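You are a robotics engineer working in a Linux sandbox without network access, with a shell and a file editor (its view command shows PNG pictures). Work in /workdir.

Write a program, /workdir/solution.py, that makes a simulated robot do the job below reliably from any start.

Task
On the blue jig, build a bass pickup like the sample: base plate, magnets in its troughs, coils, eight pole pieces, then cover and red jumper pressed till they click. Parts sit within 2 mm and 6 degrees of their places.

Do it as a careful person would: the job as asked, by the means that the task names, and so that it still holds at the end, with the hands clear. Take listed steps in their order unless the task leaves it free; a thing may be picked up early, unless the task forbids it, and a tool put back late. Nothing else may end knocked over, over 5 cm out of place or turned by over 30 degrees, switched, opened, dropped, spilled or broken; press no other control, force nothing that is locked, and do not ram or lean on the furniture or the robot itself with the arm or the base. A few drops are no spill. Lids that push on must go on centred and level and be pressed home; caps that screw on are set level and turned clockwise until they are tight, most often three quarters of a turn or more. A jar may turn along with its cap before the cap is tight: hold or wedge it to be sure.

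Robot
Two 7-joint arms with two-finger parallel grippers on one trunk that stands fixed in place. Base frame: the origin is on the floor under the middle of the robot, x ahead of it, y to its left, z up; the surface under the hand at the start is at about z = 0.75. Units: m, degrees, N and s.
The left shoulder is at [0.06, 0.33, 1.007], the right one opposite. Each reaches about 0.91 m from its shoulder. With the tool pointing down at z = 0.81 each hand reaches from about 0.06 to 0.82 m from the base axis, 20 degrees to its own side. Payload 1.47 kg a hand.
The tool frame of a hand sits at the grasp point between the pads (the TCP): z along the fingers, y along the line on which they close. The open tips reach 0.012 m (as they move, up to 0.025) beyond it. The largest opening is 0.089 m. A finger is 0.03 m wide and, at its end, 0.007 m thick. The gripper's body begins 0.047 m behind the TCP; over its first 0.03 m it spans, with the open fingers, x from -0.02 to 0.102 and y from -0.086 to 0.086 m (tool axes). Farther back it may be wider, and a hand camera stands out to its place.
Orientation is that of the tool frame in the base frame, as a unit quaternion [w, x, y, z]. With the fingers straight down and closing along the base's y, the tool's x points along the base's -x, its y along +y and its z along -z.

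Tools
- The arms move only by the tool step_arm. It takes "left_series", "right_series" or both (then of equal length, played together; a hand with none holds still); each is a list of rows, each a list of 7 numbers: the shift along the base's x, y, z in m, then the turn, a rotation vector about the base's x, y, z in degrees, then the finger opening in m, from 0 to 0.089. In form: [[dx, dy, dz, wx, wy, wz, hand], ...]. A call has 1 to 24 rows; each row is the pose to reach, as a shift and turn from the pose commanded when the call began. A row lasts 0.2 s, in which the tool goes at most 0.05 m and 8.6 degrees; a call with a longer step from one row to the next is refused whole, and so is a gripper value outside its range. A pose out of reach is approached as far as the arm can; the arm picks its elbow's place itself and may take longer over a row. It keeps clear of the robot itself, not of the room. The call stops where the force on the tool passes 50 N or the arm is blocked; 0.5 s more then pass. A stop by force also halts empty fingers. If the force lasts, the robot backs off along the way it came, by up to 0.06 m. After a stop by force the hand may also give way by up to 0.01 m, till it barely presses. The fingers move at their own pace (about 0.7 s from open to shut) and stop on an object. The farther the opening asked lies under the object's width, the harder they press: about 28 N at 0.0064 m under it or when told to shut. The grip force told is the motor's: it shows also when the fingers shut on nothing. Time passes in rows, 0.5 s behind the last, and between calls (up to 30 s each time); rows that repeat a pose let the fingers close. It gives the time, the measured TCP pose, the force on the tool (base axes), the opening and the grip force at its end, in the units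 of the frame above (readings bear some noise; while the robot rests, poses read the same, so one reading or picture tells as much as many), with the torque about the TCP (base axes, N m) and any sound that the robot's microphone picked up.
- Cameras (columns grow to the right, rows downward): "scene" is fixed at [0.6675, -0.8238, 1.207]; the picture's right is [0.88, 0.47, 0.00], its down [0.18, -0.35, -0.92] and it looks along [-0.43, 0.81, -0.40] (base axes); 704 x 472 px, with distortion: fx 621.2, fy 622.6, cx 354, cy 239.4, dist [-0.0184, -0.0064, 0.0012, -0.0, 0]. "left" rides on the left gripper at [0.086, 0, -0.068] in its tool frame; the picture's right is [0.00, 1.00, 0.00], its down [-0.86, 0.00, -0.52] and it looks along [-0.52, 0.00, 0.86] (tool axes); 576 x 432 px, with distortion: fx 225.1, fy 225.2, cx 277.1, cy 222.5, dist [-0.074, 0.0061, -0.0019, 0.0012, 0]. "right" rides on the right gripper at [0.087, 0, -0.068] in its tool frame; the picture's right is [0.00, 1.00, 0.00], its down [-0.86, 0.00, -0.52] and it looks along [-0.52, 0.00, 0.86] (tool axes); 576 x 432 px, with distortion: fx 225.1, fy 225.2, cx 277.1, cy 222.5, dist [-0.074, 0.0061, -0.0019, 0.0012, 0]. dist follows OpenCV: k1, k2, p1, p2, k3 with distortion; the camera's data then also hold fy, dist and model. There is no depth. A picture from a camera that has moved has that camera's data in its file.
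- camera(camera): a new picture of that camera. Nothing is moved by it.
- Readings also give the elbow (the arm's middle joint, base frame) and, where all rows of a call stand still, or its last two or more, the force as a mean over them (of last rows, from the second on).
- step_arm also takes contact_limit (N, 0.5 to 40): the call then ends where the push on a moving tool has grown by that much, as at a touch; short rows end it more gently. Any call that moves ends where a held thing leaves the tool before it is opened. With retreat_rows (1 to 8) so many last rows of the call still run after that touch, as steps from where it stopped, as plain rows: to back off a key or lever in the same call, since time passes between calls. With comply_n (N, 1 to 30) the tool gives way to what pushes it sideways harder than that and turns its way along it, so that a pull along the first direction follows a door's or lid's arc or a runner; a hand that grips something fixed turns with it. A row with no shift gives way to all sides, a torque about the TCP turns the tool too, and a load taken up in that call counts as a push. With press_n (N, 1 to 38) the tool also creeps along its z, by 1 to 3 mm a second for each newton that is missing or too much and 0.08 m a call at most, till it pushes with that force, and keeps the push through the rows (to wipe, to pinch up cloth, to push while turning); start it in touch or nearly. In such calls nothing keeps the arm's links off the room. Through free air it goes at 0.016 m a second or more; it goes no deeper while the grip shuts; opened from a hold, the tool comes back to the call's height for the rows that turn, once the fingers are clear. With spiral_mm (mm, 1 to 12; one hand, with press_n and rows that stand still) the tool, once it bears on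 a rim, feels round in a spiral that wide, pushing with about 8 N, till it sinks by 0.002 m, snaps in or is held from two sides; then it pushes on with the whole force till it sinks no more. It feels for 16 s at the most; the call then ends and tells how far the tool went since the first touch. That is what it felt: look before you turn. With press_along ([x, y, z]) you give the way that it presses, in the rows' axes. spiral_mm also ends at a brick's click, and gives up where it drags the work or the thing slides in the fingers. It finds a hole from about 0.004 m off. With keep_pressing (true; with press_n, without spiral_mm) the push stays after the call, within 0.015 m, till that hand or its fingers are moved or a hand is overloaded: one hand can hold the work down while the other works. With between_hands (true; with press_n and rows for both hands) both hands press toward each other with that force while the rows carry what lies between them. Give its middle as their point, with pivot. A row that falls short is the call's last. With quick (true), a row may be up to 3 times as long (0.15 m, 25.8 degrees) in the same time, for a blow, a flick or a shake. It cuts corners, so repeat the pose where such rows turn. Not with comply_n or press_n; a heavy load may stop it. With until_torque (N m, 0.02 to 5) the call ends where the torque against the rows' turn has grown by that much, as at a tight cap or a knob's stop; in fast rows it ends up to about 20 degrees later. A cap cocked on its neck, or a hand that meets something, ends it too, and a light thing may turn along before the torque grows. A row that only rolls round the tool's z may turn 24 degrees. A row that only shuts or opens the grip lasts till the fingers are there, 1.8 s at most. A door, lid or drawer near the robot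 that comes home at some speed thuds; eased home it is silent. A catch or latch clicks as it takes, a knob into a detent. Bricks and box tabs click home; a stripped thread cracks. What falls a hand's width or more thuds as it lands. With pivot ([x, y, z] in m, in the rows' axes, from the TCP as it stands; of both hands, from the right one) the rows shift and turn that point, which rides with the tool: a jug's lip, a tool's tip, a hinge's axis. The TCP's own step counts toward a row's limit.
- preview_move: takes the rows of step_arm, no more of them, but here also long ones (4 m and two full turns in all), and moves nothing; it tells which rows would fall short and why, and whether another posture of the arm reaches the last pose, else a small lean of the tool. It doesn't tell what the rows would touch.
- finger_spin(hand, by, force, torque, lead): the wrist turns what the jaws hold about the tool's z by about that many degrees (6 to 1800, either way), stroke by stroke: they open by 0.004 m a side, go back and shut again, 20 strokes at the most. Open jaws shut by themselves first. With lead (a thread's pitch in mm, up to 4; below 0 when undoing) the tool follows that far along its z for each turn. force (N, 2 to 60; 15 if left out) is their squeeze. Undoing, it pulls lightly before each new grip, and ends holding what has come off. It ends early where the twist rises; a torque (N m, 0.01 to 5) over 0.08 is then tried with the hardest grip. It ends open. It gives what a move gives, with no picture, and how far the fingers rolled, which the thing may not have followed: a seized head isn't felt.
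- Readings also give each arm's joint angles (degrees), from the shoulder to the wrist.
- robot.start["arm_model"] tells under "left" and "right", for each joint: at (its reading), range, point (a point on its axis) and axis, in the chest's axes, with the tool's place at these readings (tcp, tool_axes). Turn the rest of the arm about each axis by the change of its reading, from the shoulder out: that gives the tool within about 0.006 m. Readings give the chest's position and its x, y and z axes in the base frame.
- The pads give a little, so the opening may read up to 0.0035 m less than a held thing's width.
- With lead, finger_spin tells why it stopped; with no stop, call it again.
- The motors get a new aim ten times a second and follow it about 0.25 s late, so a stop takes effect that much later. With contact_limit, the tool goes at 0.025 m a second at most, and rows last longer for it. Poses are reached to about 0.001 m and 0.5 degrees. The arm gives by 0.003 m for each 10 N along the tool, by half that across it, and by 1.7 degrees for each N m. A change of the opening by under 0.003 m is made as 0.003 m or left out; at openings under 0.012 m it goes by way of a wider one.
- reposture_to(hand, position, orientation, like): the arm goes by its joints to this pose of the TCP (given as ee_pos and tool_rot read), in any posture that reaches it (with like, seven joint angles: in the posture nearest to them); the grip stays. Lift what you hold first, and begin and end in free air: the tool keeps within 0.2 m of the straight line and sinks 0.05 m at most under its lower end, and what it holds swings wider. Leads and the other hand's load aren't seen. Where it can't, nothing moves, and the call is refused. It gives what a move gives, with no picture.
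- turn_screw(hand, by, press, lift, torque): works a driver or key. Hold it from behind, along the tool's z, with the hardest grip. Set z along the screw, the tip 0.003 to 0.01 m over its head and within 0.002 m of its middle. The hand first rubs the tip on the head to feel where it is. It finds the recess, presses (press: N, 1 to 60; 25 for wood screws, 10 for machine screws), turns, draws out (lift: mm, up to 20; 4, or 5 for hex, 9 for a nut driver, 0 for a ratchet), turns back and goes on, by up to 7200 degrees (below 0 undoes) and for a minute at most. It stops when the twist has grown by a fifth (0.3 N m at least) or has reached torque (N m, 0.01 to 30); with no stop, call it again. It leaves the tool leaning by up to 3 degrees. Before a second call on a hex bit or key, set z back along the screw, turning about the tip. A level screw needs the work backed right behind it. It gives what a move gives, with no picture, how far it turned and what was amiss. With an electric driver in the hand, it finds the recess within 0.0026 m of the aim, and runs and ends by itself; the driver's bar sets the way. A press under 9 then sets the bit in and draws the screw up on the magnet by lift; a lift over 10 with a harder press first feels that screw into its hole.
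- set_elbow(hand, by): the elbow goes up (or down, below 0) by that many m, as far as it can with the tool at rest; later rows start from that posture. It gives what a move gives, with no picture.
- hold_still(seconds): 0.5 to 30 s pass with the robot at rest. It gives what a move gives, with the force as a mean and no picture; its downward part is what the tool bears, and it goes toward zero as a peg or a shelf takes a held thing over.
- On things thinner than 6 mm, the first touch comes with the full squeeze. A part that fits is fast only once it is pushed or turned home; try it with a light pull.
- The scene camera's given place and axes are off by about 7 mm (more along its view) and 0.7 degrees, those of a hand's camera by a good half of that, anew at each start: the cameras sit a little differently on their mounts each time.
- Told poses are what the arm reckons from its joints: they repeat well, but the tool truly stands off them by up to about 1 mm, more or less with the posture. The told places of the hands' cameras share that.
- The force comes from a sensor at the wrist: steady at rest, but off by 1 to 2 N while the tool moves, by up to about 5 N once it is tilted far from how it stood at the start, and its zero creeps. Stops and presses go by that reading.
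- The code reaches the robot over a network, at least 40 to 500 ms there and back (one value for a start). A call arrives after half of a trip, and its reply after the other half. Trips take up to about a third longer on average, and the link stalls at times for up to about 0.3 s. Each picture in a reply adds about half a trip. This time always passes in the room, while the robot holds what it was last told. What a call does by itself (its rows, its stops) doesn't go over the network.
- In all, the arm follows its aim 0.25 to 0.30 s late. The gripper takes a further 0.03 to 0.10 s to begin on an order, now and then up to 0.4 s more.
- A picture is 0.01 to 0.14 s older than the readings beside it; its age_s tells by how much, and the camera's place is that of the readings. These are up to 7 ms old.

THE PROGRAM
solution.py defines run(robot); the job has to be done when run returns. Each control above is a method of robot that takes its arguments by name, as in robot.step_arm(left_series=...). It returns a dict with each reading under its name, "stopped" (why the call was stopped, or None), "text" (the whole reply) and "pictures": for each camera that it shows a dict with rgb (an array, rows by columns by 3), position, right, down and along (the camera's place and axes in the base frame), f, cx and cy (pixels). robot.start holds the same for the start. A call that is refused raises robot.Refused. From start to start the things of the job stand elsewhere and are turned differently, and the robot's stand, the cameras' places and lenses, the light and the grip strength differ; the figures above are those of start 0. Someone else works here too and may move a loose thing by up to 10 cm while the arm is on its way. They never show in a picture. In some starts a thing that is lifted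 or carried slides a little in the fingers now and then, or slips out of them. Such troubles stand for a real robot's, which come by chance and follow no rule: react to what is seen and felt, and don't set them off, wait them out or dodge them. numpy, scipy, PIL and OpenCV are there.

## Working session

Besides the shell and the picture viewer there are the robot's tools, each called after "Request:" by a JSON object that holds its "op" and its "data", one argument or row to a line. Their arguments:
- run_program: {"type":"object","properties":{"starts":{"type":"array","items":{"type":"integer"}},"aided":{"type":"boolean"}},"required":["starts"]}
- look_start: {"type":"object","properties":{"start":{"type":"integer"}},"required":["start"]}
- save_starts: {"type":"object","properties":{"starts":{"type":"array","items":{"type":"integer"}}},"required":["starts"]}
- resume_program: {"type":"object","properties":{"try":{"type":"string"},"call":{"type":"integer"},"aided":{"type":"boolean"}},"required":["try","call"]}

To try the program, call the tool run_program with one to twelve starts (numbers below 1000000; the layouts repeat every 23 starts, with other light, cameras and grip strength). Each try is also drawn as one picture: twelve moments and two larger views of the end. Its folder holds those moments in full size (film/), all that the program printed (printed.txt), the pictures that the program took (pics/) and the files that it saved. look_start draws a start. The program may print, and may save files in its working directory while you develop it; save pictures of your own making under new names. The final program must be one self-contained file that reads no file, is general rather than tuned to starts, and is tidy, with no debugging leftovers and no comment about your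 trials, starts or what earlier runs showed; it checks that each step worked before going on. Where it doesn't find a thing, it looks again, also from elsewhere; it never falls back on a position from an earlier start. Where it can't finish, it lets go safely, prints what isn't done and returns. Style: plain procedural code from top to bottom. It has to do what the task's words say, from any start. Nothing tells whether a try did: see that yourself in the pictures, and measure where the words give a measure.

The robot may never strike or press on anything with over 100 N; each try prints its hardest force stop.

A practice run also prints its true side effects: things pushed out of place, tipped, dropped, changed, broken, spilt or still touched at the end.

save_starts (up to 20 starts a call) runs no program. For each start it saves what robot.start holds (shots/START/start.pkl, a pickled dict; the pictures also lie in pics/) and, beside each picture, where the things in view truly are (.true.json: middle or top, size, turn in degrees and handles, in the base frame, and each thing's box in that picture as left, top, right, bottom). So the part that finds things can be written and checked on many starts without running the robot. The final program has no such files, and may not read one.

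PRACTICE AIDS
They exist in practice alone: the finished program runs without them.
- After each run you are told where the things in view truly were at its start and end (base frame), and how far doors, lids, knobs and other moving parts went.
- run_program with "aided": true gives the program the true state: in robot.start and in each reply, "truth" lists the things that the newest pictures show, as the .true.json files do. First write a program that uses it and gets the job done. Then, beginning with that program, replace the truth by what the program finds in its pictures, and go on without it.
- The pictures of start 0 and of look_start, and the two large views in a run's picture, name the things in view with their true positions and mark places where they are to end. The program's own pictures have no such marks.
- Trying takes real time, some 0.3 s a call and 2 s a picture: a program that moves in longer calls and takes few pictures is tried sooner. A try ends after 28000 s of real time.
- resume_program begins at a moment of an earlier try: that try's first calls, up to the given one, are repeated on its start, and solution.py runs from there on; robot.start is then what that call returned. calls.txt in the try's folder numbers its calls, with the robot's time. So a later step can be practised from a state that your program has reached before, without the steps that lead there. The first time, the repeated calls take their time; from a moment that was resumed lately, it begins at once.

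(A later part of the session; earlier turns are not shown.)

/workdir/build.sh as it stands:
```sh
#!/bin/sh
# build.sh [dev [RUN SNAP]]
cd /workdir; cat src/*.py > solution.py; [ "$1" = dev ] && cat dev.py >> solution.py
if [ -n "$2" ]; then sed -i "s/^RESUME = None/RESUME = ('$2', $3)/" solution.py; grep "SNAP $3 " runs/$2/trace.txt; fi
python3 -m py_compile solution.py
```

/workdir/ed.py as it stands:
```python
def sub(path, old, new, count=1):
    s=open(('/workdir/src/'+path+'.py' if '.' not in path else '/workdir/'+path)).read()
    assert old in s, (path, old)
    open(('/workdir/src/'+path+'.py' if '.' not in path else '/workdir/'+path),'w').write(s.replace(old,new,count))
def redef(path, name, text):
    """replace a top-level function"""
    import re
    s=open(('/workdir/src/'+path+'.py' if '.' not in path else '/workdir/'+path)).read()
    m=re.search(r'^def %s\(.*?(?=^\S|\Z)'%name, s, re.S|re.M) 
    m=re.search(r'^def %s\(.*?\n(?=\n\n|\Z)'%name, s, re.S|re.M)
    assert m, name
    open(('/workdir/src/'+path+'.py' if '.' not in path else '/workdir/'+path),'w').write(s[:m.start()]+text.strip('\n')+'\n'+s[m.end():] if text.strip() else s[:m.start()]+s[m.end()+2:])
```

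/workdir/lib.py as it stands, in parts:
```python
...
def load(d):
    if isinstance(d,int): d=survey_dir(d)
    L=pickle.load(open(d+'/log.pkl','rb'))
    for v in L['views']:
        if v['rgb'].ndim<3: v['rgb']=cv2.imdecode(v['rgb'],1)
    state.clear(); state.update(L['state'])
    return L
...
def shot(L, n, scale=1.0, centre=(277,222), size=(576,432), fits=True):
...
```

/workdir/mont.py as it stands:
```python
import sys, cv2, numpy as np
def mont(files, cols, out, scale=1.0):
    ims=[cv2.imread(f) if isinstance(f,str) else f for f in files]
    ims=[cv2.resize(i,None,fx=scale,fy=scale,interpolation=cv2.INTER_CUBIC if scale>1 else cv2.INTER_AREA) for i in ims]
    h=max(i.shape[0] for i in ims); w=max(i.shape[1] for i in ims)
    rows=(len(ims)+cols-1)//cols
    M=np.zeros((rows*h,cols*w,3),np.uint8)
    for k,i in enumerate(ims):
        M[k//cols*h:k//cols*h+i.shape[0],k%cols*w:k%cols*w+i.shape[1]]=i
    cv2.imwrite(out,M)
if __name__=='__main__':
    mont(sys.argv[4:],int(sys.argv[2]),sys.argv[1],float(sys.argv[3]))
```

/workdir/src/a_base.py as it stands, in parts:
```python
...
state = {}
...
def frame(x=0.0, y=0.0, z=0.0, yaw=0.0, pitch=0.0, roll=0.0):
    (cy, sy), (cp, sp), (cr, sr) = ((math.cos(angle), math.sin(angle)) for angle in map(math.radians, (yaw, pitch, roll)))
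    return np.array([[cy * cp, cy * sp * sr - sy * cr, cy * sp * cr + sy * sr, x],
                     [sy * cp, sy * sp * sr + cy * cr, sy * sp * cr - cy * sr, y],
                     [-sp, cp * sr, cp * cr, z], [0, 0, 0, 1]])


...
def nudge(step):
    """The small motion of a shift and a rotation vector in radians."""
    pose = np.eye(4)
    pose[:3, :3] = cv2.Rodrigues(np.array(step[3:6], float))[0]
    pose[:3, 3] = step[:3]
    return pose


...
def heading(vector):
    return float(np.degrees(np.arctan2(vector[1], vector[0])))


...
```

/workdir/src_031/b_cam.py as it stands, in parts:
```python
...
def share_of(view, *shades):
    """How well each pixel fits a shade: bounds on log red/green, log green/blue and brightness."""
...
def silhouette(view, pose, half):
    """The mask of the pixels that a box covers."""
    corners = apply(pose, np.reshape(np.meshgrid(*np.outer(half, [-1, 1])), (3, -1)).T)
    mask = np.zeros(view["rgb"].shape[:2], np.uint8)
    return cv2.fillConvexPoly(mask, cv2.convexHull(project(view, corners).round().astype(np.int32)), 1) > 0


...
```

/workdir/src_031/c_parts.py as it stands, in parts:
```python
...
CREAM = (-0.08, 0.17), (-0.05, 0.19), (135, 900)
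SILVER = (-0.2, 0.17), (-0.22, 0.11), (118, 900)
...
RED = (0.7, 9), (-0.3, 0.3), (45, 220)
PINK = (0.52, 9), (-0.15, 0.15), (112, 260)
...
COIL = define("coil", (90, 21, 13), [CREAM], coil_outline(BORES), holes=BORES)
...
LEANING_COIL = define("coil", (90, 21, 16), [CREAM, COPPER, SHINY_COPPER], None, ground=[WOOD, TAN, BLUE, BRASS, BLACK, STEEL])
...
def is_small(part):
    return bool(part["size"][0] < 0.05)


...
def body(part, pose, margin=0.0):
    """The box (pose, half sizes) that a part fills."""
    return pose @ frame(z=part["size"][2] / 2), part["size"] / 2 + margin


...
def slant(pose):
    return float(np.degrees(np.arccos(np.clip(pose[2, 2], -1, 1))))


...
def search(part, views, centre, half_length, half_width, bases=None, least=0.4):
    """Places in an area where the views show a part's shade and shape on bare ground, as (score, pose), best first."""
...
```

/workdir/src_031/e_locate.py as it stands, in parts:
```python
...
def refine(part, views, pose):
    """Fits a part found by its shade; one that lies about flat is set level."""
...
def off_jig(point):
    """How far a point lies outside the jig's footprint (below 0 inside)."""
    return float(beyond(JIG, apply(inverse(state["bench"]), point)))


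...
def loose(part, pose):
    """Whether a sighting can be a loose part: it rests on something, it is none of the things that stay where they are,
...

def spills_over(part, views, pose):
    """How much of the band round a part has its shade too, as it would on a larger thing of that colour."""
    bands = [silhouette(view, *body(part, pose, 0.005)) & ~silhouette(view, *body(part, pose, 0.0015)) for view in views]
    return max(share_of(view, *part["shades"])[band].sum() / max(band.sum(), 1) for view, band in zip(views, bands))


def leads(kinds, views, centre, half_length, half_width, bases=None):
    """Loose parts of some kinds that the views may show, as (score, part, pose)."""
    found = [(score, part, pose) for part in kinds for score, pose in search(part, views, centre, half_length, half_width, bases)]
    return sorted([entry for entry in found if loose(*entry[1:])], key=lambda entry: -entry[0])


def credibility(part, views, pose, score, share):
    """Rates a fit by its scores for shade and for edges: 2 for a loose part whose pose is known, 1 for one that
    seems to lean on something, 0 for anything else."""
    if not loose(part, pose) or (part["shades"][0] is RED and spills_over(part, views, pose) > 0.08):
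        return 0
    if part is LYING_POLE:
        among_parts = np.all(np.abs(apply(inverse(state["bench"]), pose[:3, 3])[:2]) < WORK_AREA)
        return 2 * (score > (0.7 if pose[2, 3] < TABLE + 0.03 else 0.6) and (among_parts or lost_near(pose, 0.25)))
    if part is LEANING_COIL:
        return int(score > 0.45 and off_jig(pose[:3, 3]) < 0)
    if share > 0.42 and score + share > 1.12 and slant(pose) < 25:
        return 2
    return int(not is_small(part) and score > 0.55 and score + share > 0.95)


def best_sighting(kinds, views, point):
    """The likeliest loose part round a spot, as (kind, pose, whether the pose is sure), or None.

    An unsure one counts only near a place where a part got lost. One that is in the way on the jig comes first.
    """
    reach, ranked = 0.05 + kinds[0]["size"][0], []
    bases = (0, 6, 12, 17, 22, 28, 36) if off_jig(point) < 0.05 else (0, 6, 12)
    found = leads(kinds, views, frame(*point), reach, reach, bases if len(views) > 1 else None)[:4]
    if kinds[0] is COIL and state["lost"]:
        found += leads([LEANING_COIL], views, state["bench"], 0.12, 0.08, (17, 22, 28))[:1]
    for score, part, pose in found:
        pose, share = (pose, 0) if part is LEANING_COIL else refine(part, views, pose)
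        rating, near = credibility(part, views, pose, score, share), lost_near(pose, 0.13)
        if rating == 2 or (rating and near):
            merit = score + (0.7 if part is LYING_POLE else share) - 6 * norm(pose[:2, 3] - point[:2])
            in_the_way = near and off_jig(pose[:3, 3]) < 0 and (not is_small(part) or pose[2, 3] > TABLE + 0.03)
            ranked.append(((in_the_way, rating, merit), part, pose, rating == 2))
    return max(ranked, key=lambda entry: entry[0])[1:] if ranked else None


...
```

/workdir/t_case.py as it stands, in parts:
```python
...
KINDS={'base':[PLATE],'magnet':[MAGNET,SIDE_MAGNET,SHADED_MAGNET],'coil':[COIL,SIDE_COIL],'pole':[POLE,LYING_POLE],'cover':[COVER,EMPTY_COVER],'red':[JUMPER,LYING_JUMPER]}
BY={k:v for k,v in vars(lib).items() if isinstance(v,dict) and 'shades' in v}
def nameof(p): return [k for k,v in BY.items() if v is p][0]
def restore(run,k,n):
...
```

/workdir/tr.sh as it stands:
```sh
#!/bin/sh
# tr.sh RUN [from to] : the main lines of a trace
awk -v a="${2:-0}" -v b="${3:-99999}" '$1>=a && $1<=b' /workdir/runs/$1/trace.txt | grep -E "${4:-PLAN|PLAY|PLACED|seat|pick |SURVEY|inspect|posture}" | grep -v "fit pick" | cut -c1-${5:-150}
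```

View /workdir/v/a.png

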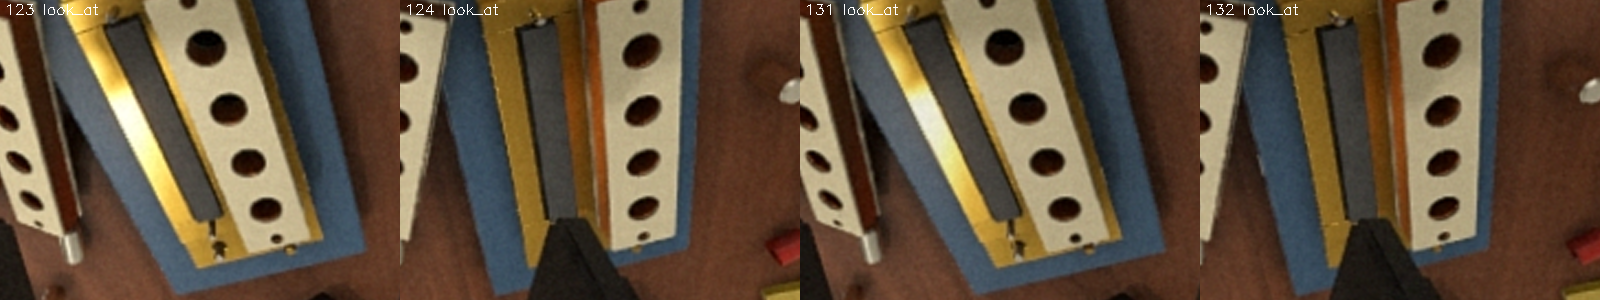

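```bash
cd /workdir && cat > /tmp/a.py <<'E'
from lib import *
L=load('runs/032_start164'); ims=[]
for n in (123,124,175,176):
    ims.append(shot(L,n,2.2,np.array([0.619,-0.028,0.766]),(500,450),fits=False))
cv2.imwrite('v/a.png',np.vstack([np.hstack(ims[:2]),np.hstack(ims[2:])]))
print([t for t in L['truth'][124] if 'coil' in str(t.get('name',''))])
E
PYTHONPATH=.:$PYTHONPATH python3 /tmp/a.py
```

```text
[{'name': 'wound coil', 'centre': [0.619, -0.028, 0.766], 'size': [0.09, 0.021, 0.013], 'yaw': 25.0, 'tilt': 22, 'foot_top_z': [0.75, 0.782]}, {'name': 'wound coil', 'centre': [0.659, -0.085, 0.779], 'size': [0.09, 0.021, 0.013], 'yaw': -135.0, 'tilt': 0, 'foot_top_z': [0.773, 0.786]}]
```

View /workdir/v/a.png

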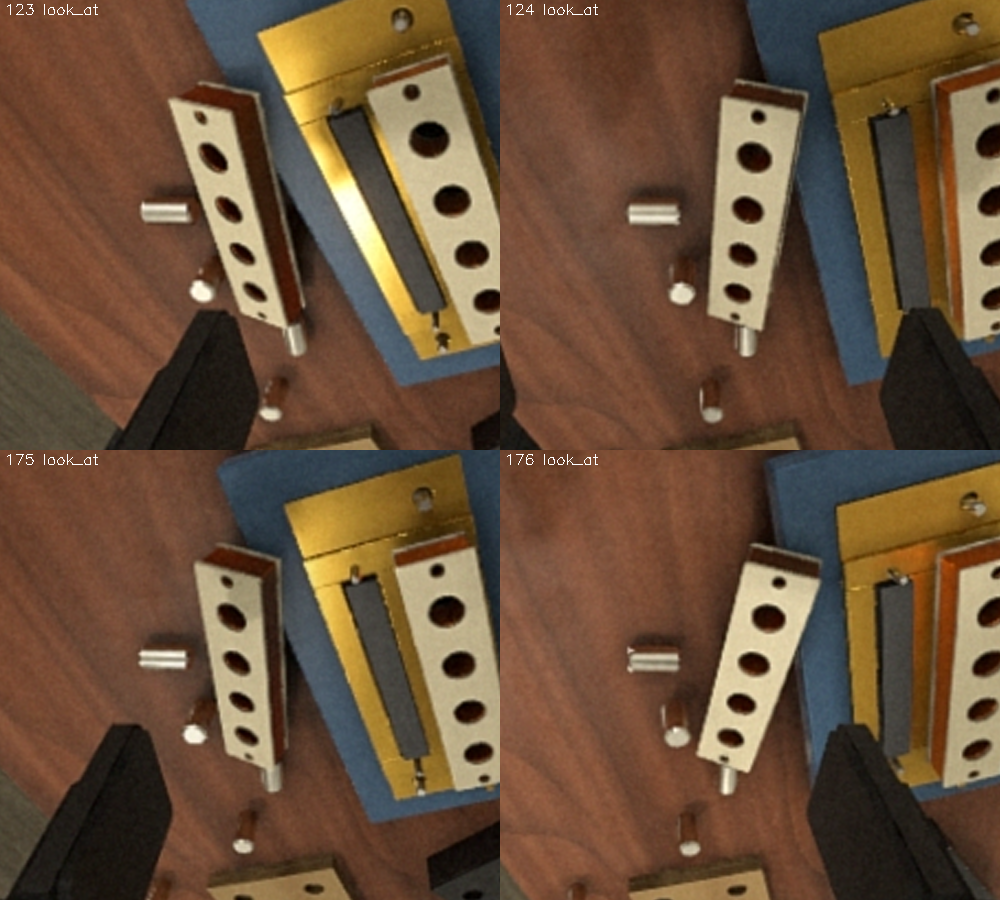

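```bash
cd /workdir && cat > /tmp/a.py <<'E'
from t_case import *
for n in (124,132,176):
    L,point=restore('032','164',n); views=L['views'][n-1:n+1]
    print(n, 'off',off_jig(point), off_jig(np.array([.619,-.028,.76])))
    for grp in (views,views[:1],views[1:]):
        for part in (COIL,LEANING_COIL):
            for score,pose in search(part,grp,frame(*point),0.14,0.14,(0,6,12,17,22),least=0.25)[:3]:
                if not loose(part,pose): continue
                p,sh=refine(COIL,views,pose)
                print('  ',len(grp),nameof(part),'%.2f'%score,np.round(pose[:3,3]*1000),'%.0f'%heading(pose[:3,0]),'->',np.round(p[:3,3]*1000),'yaw %.0f slant %.0f share %.2f'%(heading(p[:3,0]),slant(p),sh))
E
PYTHONPATH=.:$PYTHONPATH python3 /tmp/a.py
```

```text
124 off -0.003956841551903699 0.017267959708452442
   2 COIL 0.33 [618. -26. 756.] 24 -> [622. -28. 760.] yaw 25 slant 18 share 0.96
   2 LEANING_COIL 0.57 [624. -23. 756.] 24 -> [622. -28. 760.] yaw 25 slant 18 share 0.97
   2 LEANING_COIL 0.26 [ 746. -149.  756.] 36 -> [ 744. -159.  750.] yaw 36 slant 0 share 0.39
   1 COIL 0.31 [629. -14. 750.] 30 -> [639. -20. 762.] yaw 25 slant 16 share 0.59
   1 LEANING_COIL 0.48 [618. -23. 750.] 30 -> [622. -28. 760.] yaw 25 slant 18 share 0.96
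   1 LEANING_COIL 0.30 [ 746. -149.  756.] 36 -> [ 744. -159.  750.] yaw 36 slant 0 share 0.39
   1 COIL 0.63 [613. -30. 750.] 24 -> [622. -28. 760.] yaw 25 slant 18 share 0.96
   1 LEANING_COIL 0.65 [620. -26. 756.] 24 -> [622. -28. 760.] yaw 25 slant 18 share 0.96
   1 LEANING_COIL 0.29 [ 742. -127.  767.] 42 -> [ 741. -125.  772.] yaw 37 slant 0 share 0.13
   1 LEANING_COIL 0.25 [566. -50. 750.] 24 -> [566. -49. 754.] yaw 23 slant 0 share 0.29
132 off -0.003956841551903699 0.017267959708452442
   2 COIL 0.33 [618. -26. 756.] 24 -> [622. -28. 760.] yaw 25 slant 18 share 0.96
   2 LEANING_COIL 0.57 [620. -26. 756.] 24 -> [622. -28. 760.] yaw 25 slant 18 share 0.97
   2 LEANING_COIL 0.26 [ 748. -147.  756.] 36 -> [ 746. -155.  753.] yaw 36 slant 0 share 0.44
   1 COIL 0.32 [613. -23. 750.] 30 -> [622. -28. 760.] yaw 25 slant 18 share 0.95
   1 LEANING_COIL 0.49 [618. -23. 750.] 30 -> [622. -28. 760.] yaw 25 slant 18 share 0.95
   1 LEANING_COIL 0.29 [ 746. -149.  756.] 36 -> [ 747. -163.  743.] yaw 35 slant 0 share 0.31
   1 COIL 0.66 [613. -30. 750.] 24 -> [622. -28. 760.] yaw 25 slant 18 share 0.95
   1 COIL 0.30 [562. -50. 750.] 18 -> [565. -50. 753.] yaw 23 slant 0 share 0.29
   1 LEANING_COIL 0.66 [620. -26. 756.] 24 -> [622. -28. 760.] yaw 25 slant 18 share 0.97
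   1 LEANING_COIL 0.30 [ 744. -145.  756.] 42 -> [ 746. -157.  752.] yaw 35 slant 12 share 0.37
   1 LEANING_COIL 0.26 [ 730. -129.  772.] 42 -> [ 731. -133.  772.] yaw 40 slant 5 share 0.22
176 off 0.016587594832716525 0.017267959708452442
   2 COIL 0.34 [618. -26. 756.] 24 -> [622. -28. 760.] yaw 25 slant 17 share 0.95
   2 LEANING_COIL 0.55 [622. -24. 756.] 24 -> [622. -28. 760.] yaw 25 slant 17 share 0.95
   1 COIL 0.47 [613. -26. 750.] 30 -> [621. -28. 759.] yaw 25 slant 16 share 0.92
   1 LEANING_COIL 0.54 [615. -26. 750.] 30 -> [621. -28. 759.] yaw 25 slant 16 share 0.93
   1 LEANING_COIL 0.28 [ 514. -105.  772.] 48 -> [ 512. -101.  775.] yaw 45 slant 0 share 0.20
   1 COIL 0.55 [613. -30. 750.] 24 -> [621. -28. 759.] yaw 25 slant 16 share 0.94
   1 LEANING_COIL 0.67 [624. -17. 772.] 24 -> [630. -13. 777.] yaw 26 slant 13 share 0.38
   1 LEANING_COIL 0.26 [523. -73. 772.] 48 -> [519. -83. 750.] yaw 59 slant 0 share 0.18
```

```bash
cd /workdir && ./tr.sh 032_start160 1330 2000 "inspect|PLAN|pick|seat|PLAY" 140 | head -30; cat > /tmp/a.py <<'E'
from lib import *
L=load('runs/032_start160'); ims=[]
for n in (192,193,197,198):
    ims.append(shot(L,n,3,np.array([0.776,-0.067,0.756]),(400,330),fits=False))
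cv2.imwrite('v/a.png',np.hstack(ims))
print([t for t in L['truth'][193] if 'mark' in str(t.get('name',''))])
E
PYTHONPATH=.:$PYTHONPATH python3 /tmp/a.py
```

```text
1331 v182 inspect red jumper [609. 138. 750.] LYING_JUMPER [599.4 172.1 749.8|0.0 0.0 -93.9]
1331 v182 PLAN right tip tilt 55 skew 0  clash 24.0 [ -76. -161.   29.]
1365 v183 pick True [0.4 0.0 -0.4|-0.0 0.2 0.0] gap 11.9 F [ 0.1 -0.1  0.3]
1367 v183   PLAY right  stopped in row 8 (right hand): the held thing left the tool; the commanded pose is now the at [596.8 155.6 829. ] F 
1369 v183   PLAY right  None at [597.2 155.3 828.8] F [ 0.1 -0.8  0.4] heard: thud
1381 v185 inspect red jumper [597. 156. 750.] None
1412 v193 inspect red jumper [779. -66. 750.] LYING_JUMPER [776.3 -67.5 749.9|0.0 0.0 119.9]
1412 v193 PLAN right fetch tilt 20 skew 0  clash 10.0 [-77.  94.  30.]
1424 v194 pick True [0.2 -0.0 -0.0|0.0 -0.1 0.0] gap 16.9 F [-0.2 -0.6  0.4]
1446 v198 inspect red jumper [775. -18. 750.] LYING_JUMPER [776.8 -18.0 749.9|0.0 0.0 116.1]
1446 v198 PLAN right fetch tilt 27 skew 0  clash 2.0 [-109.   79.   31.]
1458 v199 pick True [0.5 -0.0 -0.0|-0.0 -0.1 0.0] gap 16.9 F [ 0.1 -0.7  0.5]
1488 v203 inspect red jumper [786.  16. 750.] LYING_JUMPER [787.1 17.7 750.0|0.0 -0.0 116.7]
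1488 v203 PLAN right fetch tilt 27 skew 0  clash 4.0 [-109.   31.   31.]
1508 v204 pick True [-0.7 0.0 -0.0|-0.0 0.1 -0.0] gap 17.3 F [ 2.3 -1.9 -0.3]
1536 v208 inspect red jumper [756.  50. 750.] LYING_JUMPER [742.4 49.5 750.1|0.0 -0.0 -37.8]
1536 v208 PLAN right fetch tilt 27 skew 0  clash 11.0 [-45.  77.  31.]
1550 v209 pick False None gap 24.5 F [ 0.3 -0.2  0.3]
1581 v215 inspect red jumper [742.  49. 750.] LYING_JUMPER [758.0 50.8 750.0|0.0 0.0 -12.4]
1581 v215 PLAN right fetch tilt 34 skew 0  clash 3.0 [-78.  92.  31.]
1602 v216 pick True [0.2 -0.0 -0.2|0.0 -0.1 0.0] gap 16.9 F [-0.2 -0.2  0.1]
1626 v218 inspect red jumper [775. -18. 750.] None
1654 v224 inspect red jumper [789. -19. 750.] None
1661 v226 inspect red jumper [ 674. -142.  750.] None
1681 v232 inspect red jumper [742.  49. 750.] None
1710 v238 inspect red jumper [931. 100. 750.] None
1833 v278 inspect red jumper [933. 101. 750.] None
1846 v280 inspect red jumper [990. -18. 750.] None
1860 v282 inspect red jumper [1042.   62.  750.] None
1874 v284 inspect red jumper [ 404. -311.  750.] None
[{'name': 'marker pen', 'centre': [0.725, -0.103, 0.759], 'size': [0.135, 0.02, 0.018], 'yaw': -144.0, 'tilt': 0, 'foot_top_z': [0.75, 0.768]}]
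```

View /workdir/v/a.png

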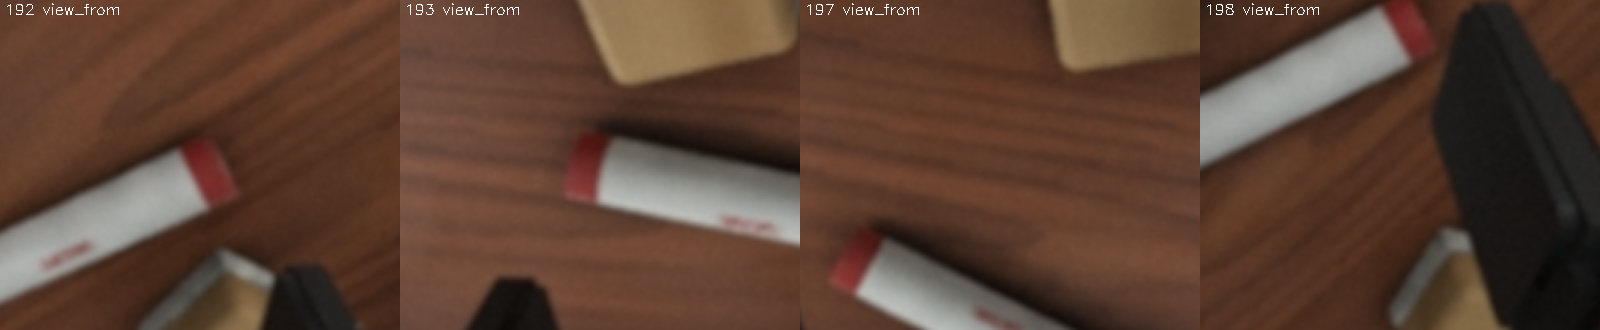

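```bash
cd /workdir && cat > /tmp/a.py <<'E'
from t_case import *
import glob
for d in sorted(glob.glob('runs/03[012]_start*')):
    lines=[l for l in open(d+'/trace.txt') if 'inspect red jumper' in l and 'None' not in l]
    if not lines: continue
    run,k=d[5:].split('_start'); L=None
    for l in lines:
        n=int(l.split()[1][1:])
        if L is None: L,_=restore(run,k,n)
        while L['views'][n]['tag']!='look_at': n-=1
        views=L['views'][n-1:n+1]
        m=re.search(r'\] (\w+) \[(.*?)\|(.*?)\]',l); part=BY[m.group(1)]
        pose=nudge([*np.array(m.group(2).split(),float)/1000,*np.radians(np.array(m.group(3).split(),float))])
        fill=[];white=[]
        for v in views:
            inner=silhouette(v,*body(part,pose,-0.002)); band=silhouette(v,*body(part,pose,0.006))&~silhouette(v,*body(part,pose,0.0015))
            fill.append(share_of(v,RED,PINK)[inner].mean()); white.append(share_of(v,CREAM,SILVER)[band].mean())
        if min(fill)<0.8 or max(white)>0.04 or k=='160': print(run,k,n,m.group(1),np.round(pose[:3,3]*1000),np.round(fill,2),np.round(white,2))
E
PYTHONPATH=.:$PYTHONPATH timeout 550 python3 /tmp/a.py
```

```text
030 132 150 JUMPER [593. -18. 750.] [0.8  0.49] [0. 0.]
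030 133 162 JUMPER [ 572. -451.  750.] [0.68 0.65] [0. 0.]
030 134 142 JUMPER [ 558. -140.  750.] [0.64 0.56] [0. 0.]
030 135 151 JUMPER [697. -32. 750.] [0.65 0.76] [0. 0.]
030 136 199 JUMPER [ 638. -139.  750.] [0.66 0.59] [0. 0.]
030 137 135 JUMPER [630.  88. 750.] [0.64 0.63] [0. 0.]
030 138 152 JUMPER [382.  22. 750.] [0.64 0.56] [0. 0.]
030 139 139 JUMPER [527.  27. 750.] [0.74 0.66] [0. 0.]
030 140 145 JUMPER [470. 567. 750.] [0.65 0.74] [0. 0.]
030 141 155 JUMPER [ 638. -200.  750.] [0.75 0.7 ] [0. 0.]
030 142 163 LYING_JUMPER [517. 171. 750.] [0.78 0.98] [0. 0.]
030 142 172 JUMPER [550. 140. 750.] [0.61 0.62] [0. 0.]
030 143 156 JUMPER [593. 118. 750.] [0.65 0.67] [0. 0.]
031 144 167 JUMPER [685. 115. 750.] [0.71 0.62] [0. 0.]
031 144 172 JUMPER [695.  85. 766.] [0.68 0.66] [0. 0.]
031 145 185 JUMPER [671. 213. 750.] [0.66 0.66] [0. 0.]
031 145 190 JUMPER [595. -45. 790.] [0.69 0.91] [0.08 0.03]
031 146 187 JUMPER [555. -58. 750.] [0.61 0.84] [0. 0.]
031 147 187 JUMPER [586. 151. 750.] [0.59 0.58] [0. 0.]
031 148 178 JUMPER [ 481. -137.  750.] [0.6  0.68] [0. 0.]
031 148 188 JUMPER [ 528. -130.  750.] [0.69 0.59] [0. 0.]
031 149 136 LYING_JUMPER [722. 179. 750.] [0.79 0.88] [0. 0.]
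031 149 146 JUMPER [726. 164. 750.] [0.62 0.58] [0. 0.]
031 150 194 JUMPER [821.  55. 750.] [0.77 1.  ] [0. 0.]
031 150 197 JUMPER [765. 107. 750.] [0.84 0.71] [0. 0.]
031 151 172 JUMPER [650.  34. 750.] [0.64 0.63] [0. 0.]
031 152 144 JUMPER [609. -55. 750.] [0.69 0.7 ] [0. 0.]
031 153 161 JUMPER [ 577. -178.  750.] [0.63 0.61] [0. 0.]
031 154 211 LYING_JUMPER [582.  47. 750.] [0.78 0.92] [0. 0.]
031 154 216 JUMPER [583.  39. 750.] [0.62 0.65] [0. 0.]
031 154 221 JUMPER [582.  23. 750.] [0.53 0.6 ] [0. 0.]
031 159 238 JUMPER [637. -32. 750.] [0.66 0.72] [0. 0.]
032 155 235 JUMPER [594. -16. 750.] [0.81 0.65] [0. 0.]
032 155 250 JUMPER [569. -47. 750.] [0.63 0.69] [0. 0.]
032 156 183 LYING_JUMPER [ 563. -459.  750.] [0.89 0.74] [0. 0.]
032 156 187 LYING_JUMPER [ 552. -451.  750.] [0.94 0.71] [0. 0.]
032 156 191 JUMPER [ 556. -450.  750.] [0.61 0.54] [0. 0.]
032 157 225 LYING_JUMPER [ 574. -129.  750.] [0.6  0.65] [0.   0.01]
032 157 229 LYING_JUMPER [ 562. -136.  750.] [0.78 0.88] [0. 0.]
032 157 234 JUMPER [ 561. -146.  750.] [0.62 0.67] [0. 0.]
032 158 188 LYING_JUMPER [707.  65. 750.] [0.98 0.76] [0. 0.]
032 158 192 JUMPER [695. -22. 750.] [0.66 0.74] [0. 0.]
032 160 175 LYING_JUMPER [602. 157. 750.] [0.98 0.84] [0. 0.]
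032 160 180 LYING_JUMPER [599. 172. 750.] [0.98 0.79] [0. 0.]
032 160 191 LYING_JUMPER [776. -68. 750.] [0.94 0.95] [0.19 0.19]
032 160 196 LYING_JUMPER [777. -18. 750.] [0.98 0.97] [0.2  0.19]
032 160 201 LYING_JUMPER [787.  18. 750.] [0.99 0.69] [0.21 0.16]
032 160 206 LYING_JUMPER [742.  50. 750.] [0.97 0.  ] [0.22 0.21]
032 160 213 LYING_JUMPER [758.  51. 750.] [0.98 0.5 ] [0.19 0.18]
032 161 215 JUMPER [385.  22. 750.] [0.6  0.58] [0. 0.]
032 162 169 LYING_JUMPER [506.  76. 759.] [0.41 0.31] [0. 0.]
032 162 174 UPTURNED_JUMPER [504.  81. 750.] [0.54 0.44] [0. 0.]
032 162 177 LYING_JUMPER [555.   5. 750.] [0.89 0.8 ] [0. 0.]
032 162 181 JUMPER [544.  -0. 750.] [0.58 0.66] [0. 0.]
032 163 139 JUMPER [468. 566. 750.] [0.61 0.63] [0. 0.]
032 165 179 LYING_JUMPER [515. 170. 750.] [0.79 0.99] [0. 0.]
032 165 188 JUMPER [547. 141. 750.] [0.68 0.6 ] [0. 0.]
032 166 177 JUMPER [627. 151. 750.] [0.68 0.68] [0. 0.]
032 167 202 LYING_JUMPER [823. 279. 750.] [0.74 0.73] [0. 0.]
032 167 217 UPTURNED_JUMPER [761. 257. 750.] [0.5 0.6] [0. 0.]
032 167 225 LYING_JUMPER [666. 117. 750.] [0.78 0.93] [0. 0.]
032 167 230 JUMPER [668. 121. 750.] [0.61 0.58] [0. 0.]
```

```bash
cd /workdir && cp -r src src_032 && cat > /tmp/e.py <<'E'
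from ed import *
sub('e_locate','''def spills_over(part, views, pose):
    """How much of the band round a part has its shade too, as it would on a larger thing of that colour."""
    bands = [silhouette(view, *body(part, pose, 0.005)) & ~silhouette(view, *body(part, pose, 0.0015)) for view in views]
    return max(share_of(view, *part["shades"])[band].sum() / max(band.sum(), 1) for view, band in zip(views, bands))
''','''def attached(part, views, pose):
    """Whether a red patch belongs to a larger thing: the band round it is red too, or white like a pen's barrel."""
    bands = [silhouette(view, *body(part, pose, 0.005)) & ~silhouette(view, *body(part, pose, 0.0015)) for view in views]
    red, white = (max(share_of(view, *shades)[band].sum() / max(band.sum(), 1) for view, band in zip(views, bands))
                  for shades in ((RED, PINK), (CREAM, SILVER)))
    return red > 0.08 or white > 0.13
''')
sub('e_locate','spills_over(part, views, pose) > 0.08','attached(part, views, pose)')
sub('e_locate','''def leads(kinds, views, centre, half_length, half_width, bases=None):''','''def leads(kinds, views, centre, half_length, half_width, bases=None, least=0.4):''')
sub('e_locate','''    found = [(score, part, pose) for part in kinds for score, pose in search(part, views, centre, half_length, half_width, bases)]''',
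'''    found = [(score, part, pose) for part in kinds for score, pose in search(part, views, centre, half_length, half_width, bases, least)]''')
sub('e_locate','''    found = leads(kinds, views, frame(*point), reach, reach, bases if len(views) > 1 else None)[:4]''',
'''    least = 0.4 if is_small(kinds[0]) else 0.27
    found = leads(kinds, views, frame(*point), reach, reach, bases if len(views) > 1 else None, least)[:4]''')
E
PYTHONPATH=.:$PYTHONPATH python3 /tmp/e.py && ./build.sh && cat lib.py | head -20 && cat > /tmp/a.py <<'E'
from t_case import *
for run,k,n,name in [('032','164',124,'coil'),('032','164',132,'coil'),('032','164',176,'coil'),('032','160',191,'red'),('032','160',196,'red'),('032','160',201,'red'),('032','160',206,'red'),('032','160',213,'red'),('032','160',175,'red'),('031','145',190,'red')]:
    L,point=restore(run,k,n); views=L['views'][n-1:n+1]
    if name=='red':
        for l in open('runs/%s_start%s/trace.txt'%(run,k)):
            if 'inspect red' in l and int(l.split()[1][1:])>=n: point=np.array(re.search(r'\[(.*?)\]',l).group(1).split(),float)/1000; break
    out=[best_sighting(KINDS[name],g,point) for g in ([views]+[[v] for v in views]*(name=='red'))]
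    print(k,n,[None if r is None else (nameof(r[0]),np.round(r[1][:3,3]*1000).tolist(),r[2]) for r in out])
E
PYTHONPATH=.:$PYTHONPATH python3 /tmp/a.py
```

```text
"""dev helpers: exec the src parts into this module's globals"""
import glob, pickle, json, os, sys, time
PARTS = sorted(glob.glob('/workdir/src/*.py'))
for _p in PARTS:
    exec(compile(open(_p).read(), _p, 'exec'), globals())
from mont import mont
def survey_dir(k):
    for r in ('009','010','011'):
        d=f'/workdir/runs/{r}_start{k}'
        if os.path.exists(d+'/log.pkl'): return d
def load(d):
    if isinstance(d,int): d=survey_dir(d)
    L=pickle.load(open(d+'/log.pkl','rb'))
    for v in L['views']:
        if v['rgb'].ndim<3: v['rgb']=cv2.imdecode(v['rgb'],1)
    state.clear(); state.update(L['state'])
    return L
def truths(L, last=True):
    """merge: list of dicts"""
    out=[]
164 124 [('COIL', [622.0, -28.0, 760.0], True)]
164 132 [('COIL', [622.0, -28.0, 760.0], True)]
164 176 [('COIL', [622.0, -28.0, 760.0], True)]
160 191 [None, None, None]
160 196 [None, None, None]
160 201 [None, None, None]
160 206 [None, None, None]
160 213 [None, None, None]
160 175 [('LYING_JUMPER', [602.0, 157.0, 750.0], True), ('LYING_JUMPER', [601.0, 157.0, 750.0], True), ('LYING_JUMPER', [601.0, 157.0, 750.0], True)]
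145 190 [('JUMPER', [595.0, -45.0, 790.0], True), None, None]
```

```bash
cd /workdir && cat > /tmp/a.py <<'E'
from t_case import *
import glob, lib
NAMES={'base plate':'base','magnet':'magnet','coil':'coil','cover':'cover'}
_leads=lib.leads
tot=0
for d in sorted(glob.glob('runs/03[012]_start*'))[int(sys.argv[1])::2]:
    run,k=d[5:].split('_start'); L=load(d); snap=0
    for l in open(d+'/trace.txt'):
        w=l.split()
        if w[2]=='SNAP': snap=int(w[3])
        m=re.search(r'inspect (base plate|magnet|coil|cover) \[(.*?)\] (\w+)',l)
        if not m: continue
        n=int(w[1][1:]); point=np.array(m.group(2).split(),float)/1000
        S=pickle.loads(L['snaps'][snap]['state']); state.update(S); state['fixtures']=[(BY[p],a,b) for p,a,b in S['fixtures']]; state.update(missed=[],failed=[],tried=[],lost=[point],drags=[])
        views=L['views'][n-1:n+1]; kinds=KINDS[NAMES[m.group(1)]]
        reach=0.05+kinds[0]['size'][0]; bases=(0,6,12,17,22,28,36) if off_jig(point)<0.05 else (0,6,12)
        tot+=1
        for score,part,pose in leads(kinds,views,frame(*point),reach,reach,bases,0.27)[:4]:
            if score>=0.4: continue
            p,sh=refine(part,views,pose)
            c=credibility(part,views,p,score,sh)
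            if c or sh>0.65: print(run,k,n,m.group(3),'| %.2f %.2f'%(score,sh),nameof(part),np.round(p[:3,3]*1000),'slant %.0f'%slant(p),c,flush=True)
print(tot)
E
(PYTHONPATH=.:$PYTHONPATH timeout 560 python3 /tmp/a.py 0 > /tmp/o0 2>&1 &  PYTHONPATH=.:$PYTHONPATH timeout 560 python3 /tmp/a.py 1 > /tmp/o1 2>&1; wait); cat /tmp/o0 /tmp/o1 | head -50
```

```text
030 134 54 COIL | 0.32 0.86 COIL [754. 248. 750.] slant 0 2
031 148 86 COIL | 0.28 0.68 COIL [742. 276. 750.] slant 0 0
031 148 95 None | 0.27 0.99 COIL [733. 291. 750.] slant 0 2
031 150 70 SIDE_MAGNET | 0.38 0.70 SHADED_MAGNET [728. 208. 761.] slant 14 0
031 150 76 SIDE_MAGNET | 0.40 0.99 SHADED_MAGNET [722. 154. 751.] slant 0 2
031 150 76 SIDE_MAGNET | 0.36 0.99 SIDE_MAGNET [722. 154. 751.] slant 0 2
031 150 79 SIDE_MAGNET | 0.36 0.94 SIDE_MAGNET [723. 154. 751.] slant 0 2
031 150 85 SIDE_MAGNET | 0.35 0.98 SIDE_MAGNET [724. 155. 751.] slant 0 2
031 150 88 SIDE_MAGNET | 0.35 0.98 SIDE_MAGNET [723. 154. 751.] slant 0 2
031 150 91 SIDE_MAGNET | 0.34 0.98 SIDE_MAGNET [723. 155. 751.] slant 0 2
031 154 62 SIDE_MAGNET | 0.31 0.97 SIDE_MAGNET [680. 110. 751.] slant 0 2
032 164 124 None | 0.33 0.96 COIL [622. -28. 760.] slant 18 2
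032 164 132 None | 0.33 0.96 COIL [622. -28. 760.] slant 18 2
032 164 176 None | 0.34 0.95 COIL [622. -28. 760.] slant 17 2
236
032 167 73 COIL | 0.38 0.90 COIL [710. 411. 750.] slant 0 2
206
```

```bash
cd /workdir && ./build.sh && cat > tidy.py <<'E'
"""static checks of solution.py: unused names, args, blank runs, long lines"""
import ast, re, builtins, collections
s=open('solution.py').read(); t=ast.parse(s)
loads=collections.Counter(n.id for n in ast.walk(t) if isinstance(n,ast.Name) and isinstance(n.ctx,ast.Load))
top=[]
for n in t.body:
    if isinstance(n,ast.FunctionDef): top.append(n.name)
    elif isinstance(n,ast.Assign): top+=[x.id for g in n.targets for x in ast.walk(g) if isinstance(x,ast.Name)]
    elif isinstance(n,(ast.Import,ast.ImportFrom)): top+=[a.asname or a.name for a in n.names]
print('unused top:',[n for n in top if not loads[n] and n!='run'], 'dups:',[n for n,c in collections.Counter(top).items() if c>1])
for f in t.body:
    if isinstance(f,ast.FunctionDef):
        used={n.id for n in ast.walk(f) if isinstance(n,ast.Name) and isinstance(n.ctx,ast.Load)}
        st={n.id for n in ast.walk(f) if isinstance(n,ast.Name) and isinstance(n.ctx,ast.Store)}|{a.arg for n in ast.walk(f) if isinstance(n,ast.arguments) for a in n.args+([n.kwarg] if n.kwarg else [])+([n.vararg] if n.vararg else [])}|{n.name for n in ast.walk(f) if isinstance(n,ast.FunctionDef) and n is not f}
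        if st-used-{'_'}: print(f.name,'unused',st-used-{'_'})
        und=used-st-set(top)-set(dir(builtins))
        if und: print(f.name,'undefined',und)
print('blank runs',len(re.findall(r'\n{4,}',s)),'longest',max(map(len,s.splitlines())),'lines',s.count('\n'),'trailing',len(re.findall(r' +\n',s)))
print([l for l in s.splitlines() if re.search(r'\b(open\(|pickle|truth|debug|TODO|trial|run \d)',l)])
E
python3 tidy.py; cat build.sh; grep -n "#" solution.py | grep -v -- "-----" | cut -c1-170
```

```text
unused top: ['ANY'] dups: []
blank runs 0 longest 145 lines 1642 trailing 0
[]
#!/bin/sh
# build.sh [dev [RUN SNAP]]
cd /workdir; cat src/*.py > solution.py; [ "$1" = dev ] && cat dev.py >> solution.py
if [ -n "$2" ]; then sed -i "s/^RESUME = None/RESUME = ('$2', $3)/" solution.py; grep "SNAP $3 " runs/$2/trace.txt; fi
python3 -m py_compile solution.py
369:# An outline has one row per edge point: its place, the edge's direction, the way out of the part, the normals of
370:# the two faces that meet there, and the mix of red, green, blue and colourfulness that falls on the way out.
371:# A point counts in a picture where just one of its two faces is turned to the camera.
483:# A part's frame sits in the middle of its underside, with x along its length. Sizes here are in mm.
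967:# A plan holds a hand, the tool's pose on the part at the pick (`take`) and once the fingers have shut (`grip`),
968:# the fingers' opening, and the tool's pose for setting the part down (`put`), or None if it goes on the jig.
969:# A plan with a `drag` draws the part along by that much, with the shut fingers on its top.
1399:                rise(hand, 0.003)  # Fingers that open while they bear on a coil can roll it off its pins.
```

```bash
cd /workdir && sed -i '/^ANY = /d' src/c_parts.py && ./build.sh && python3 tidy.py && cp solution.py keep_033_final.py
```

```text
unused top: [] dups: []
blank runs 0 longest 145 lines 1641 trailing 0
[]
```

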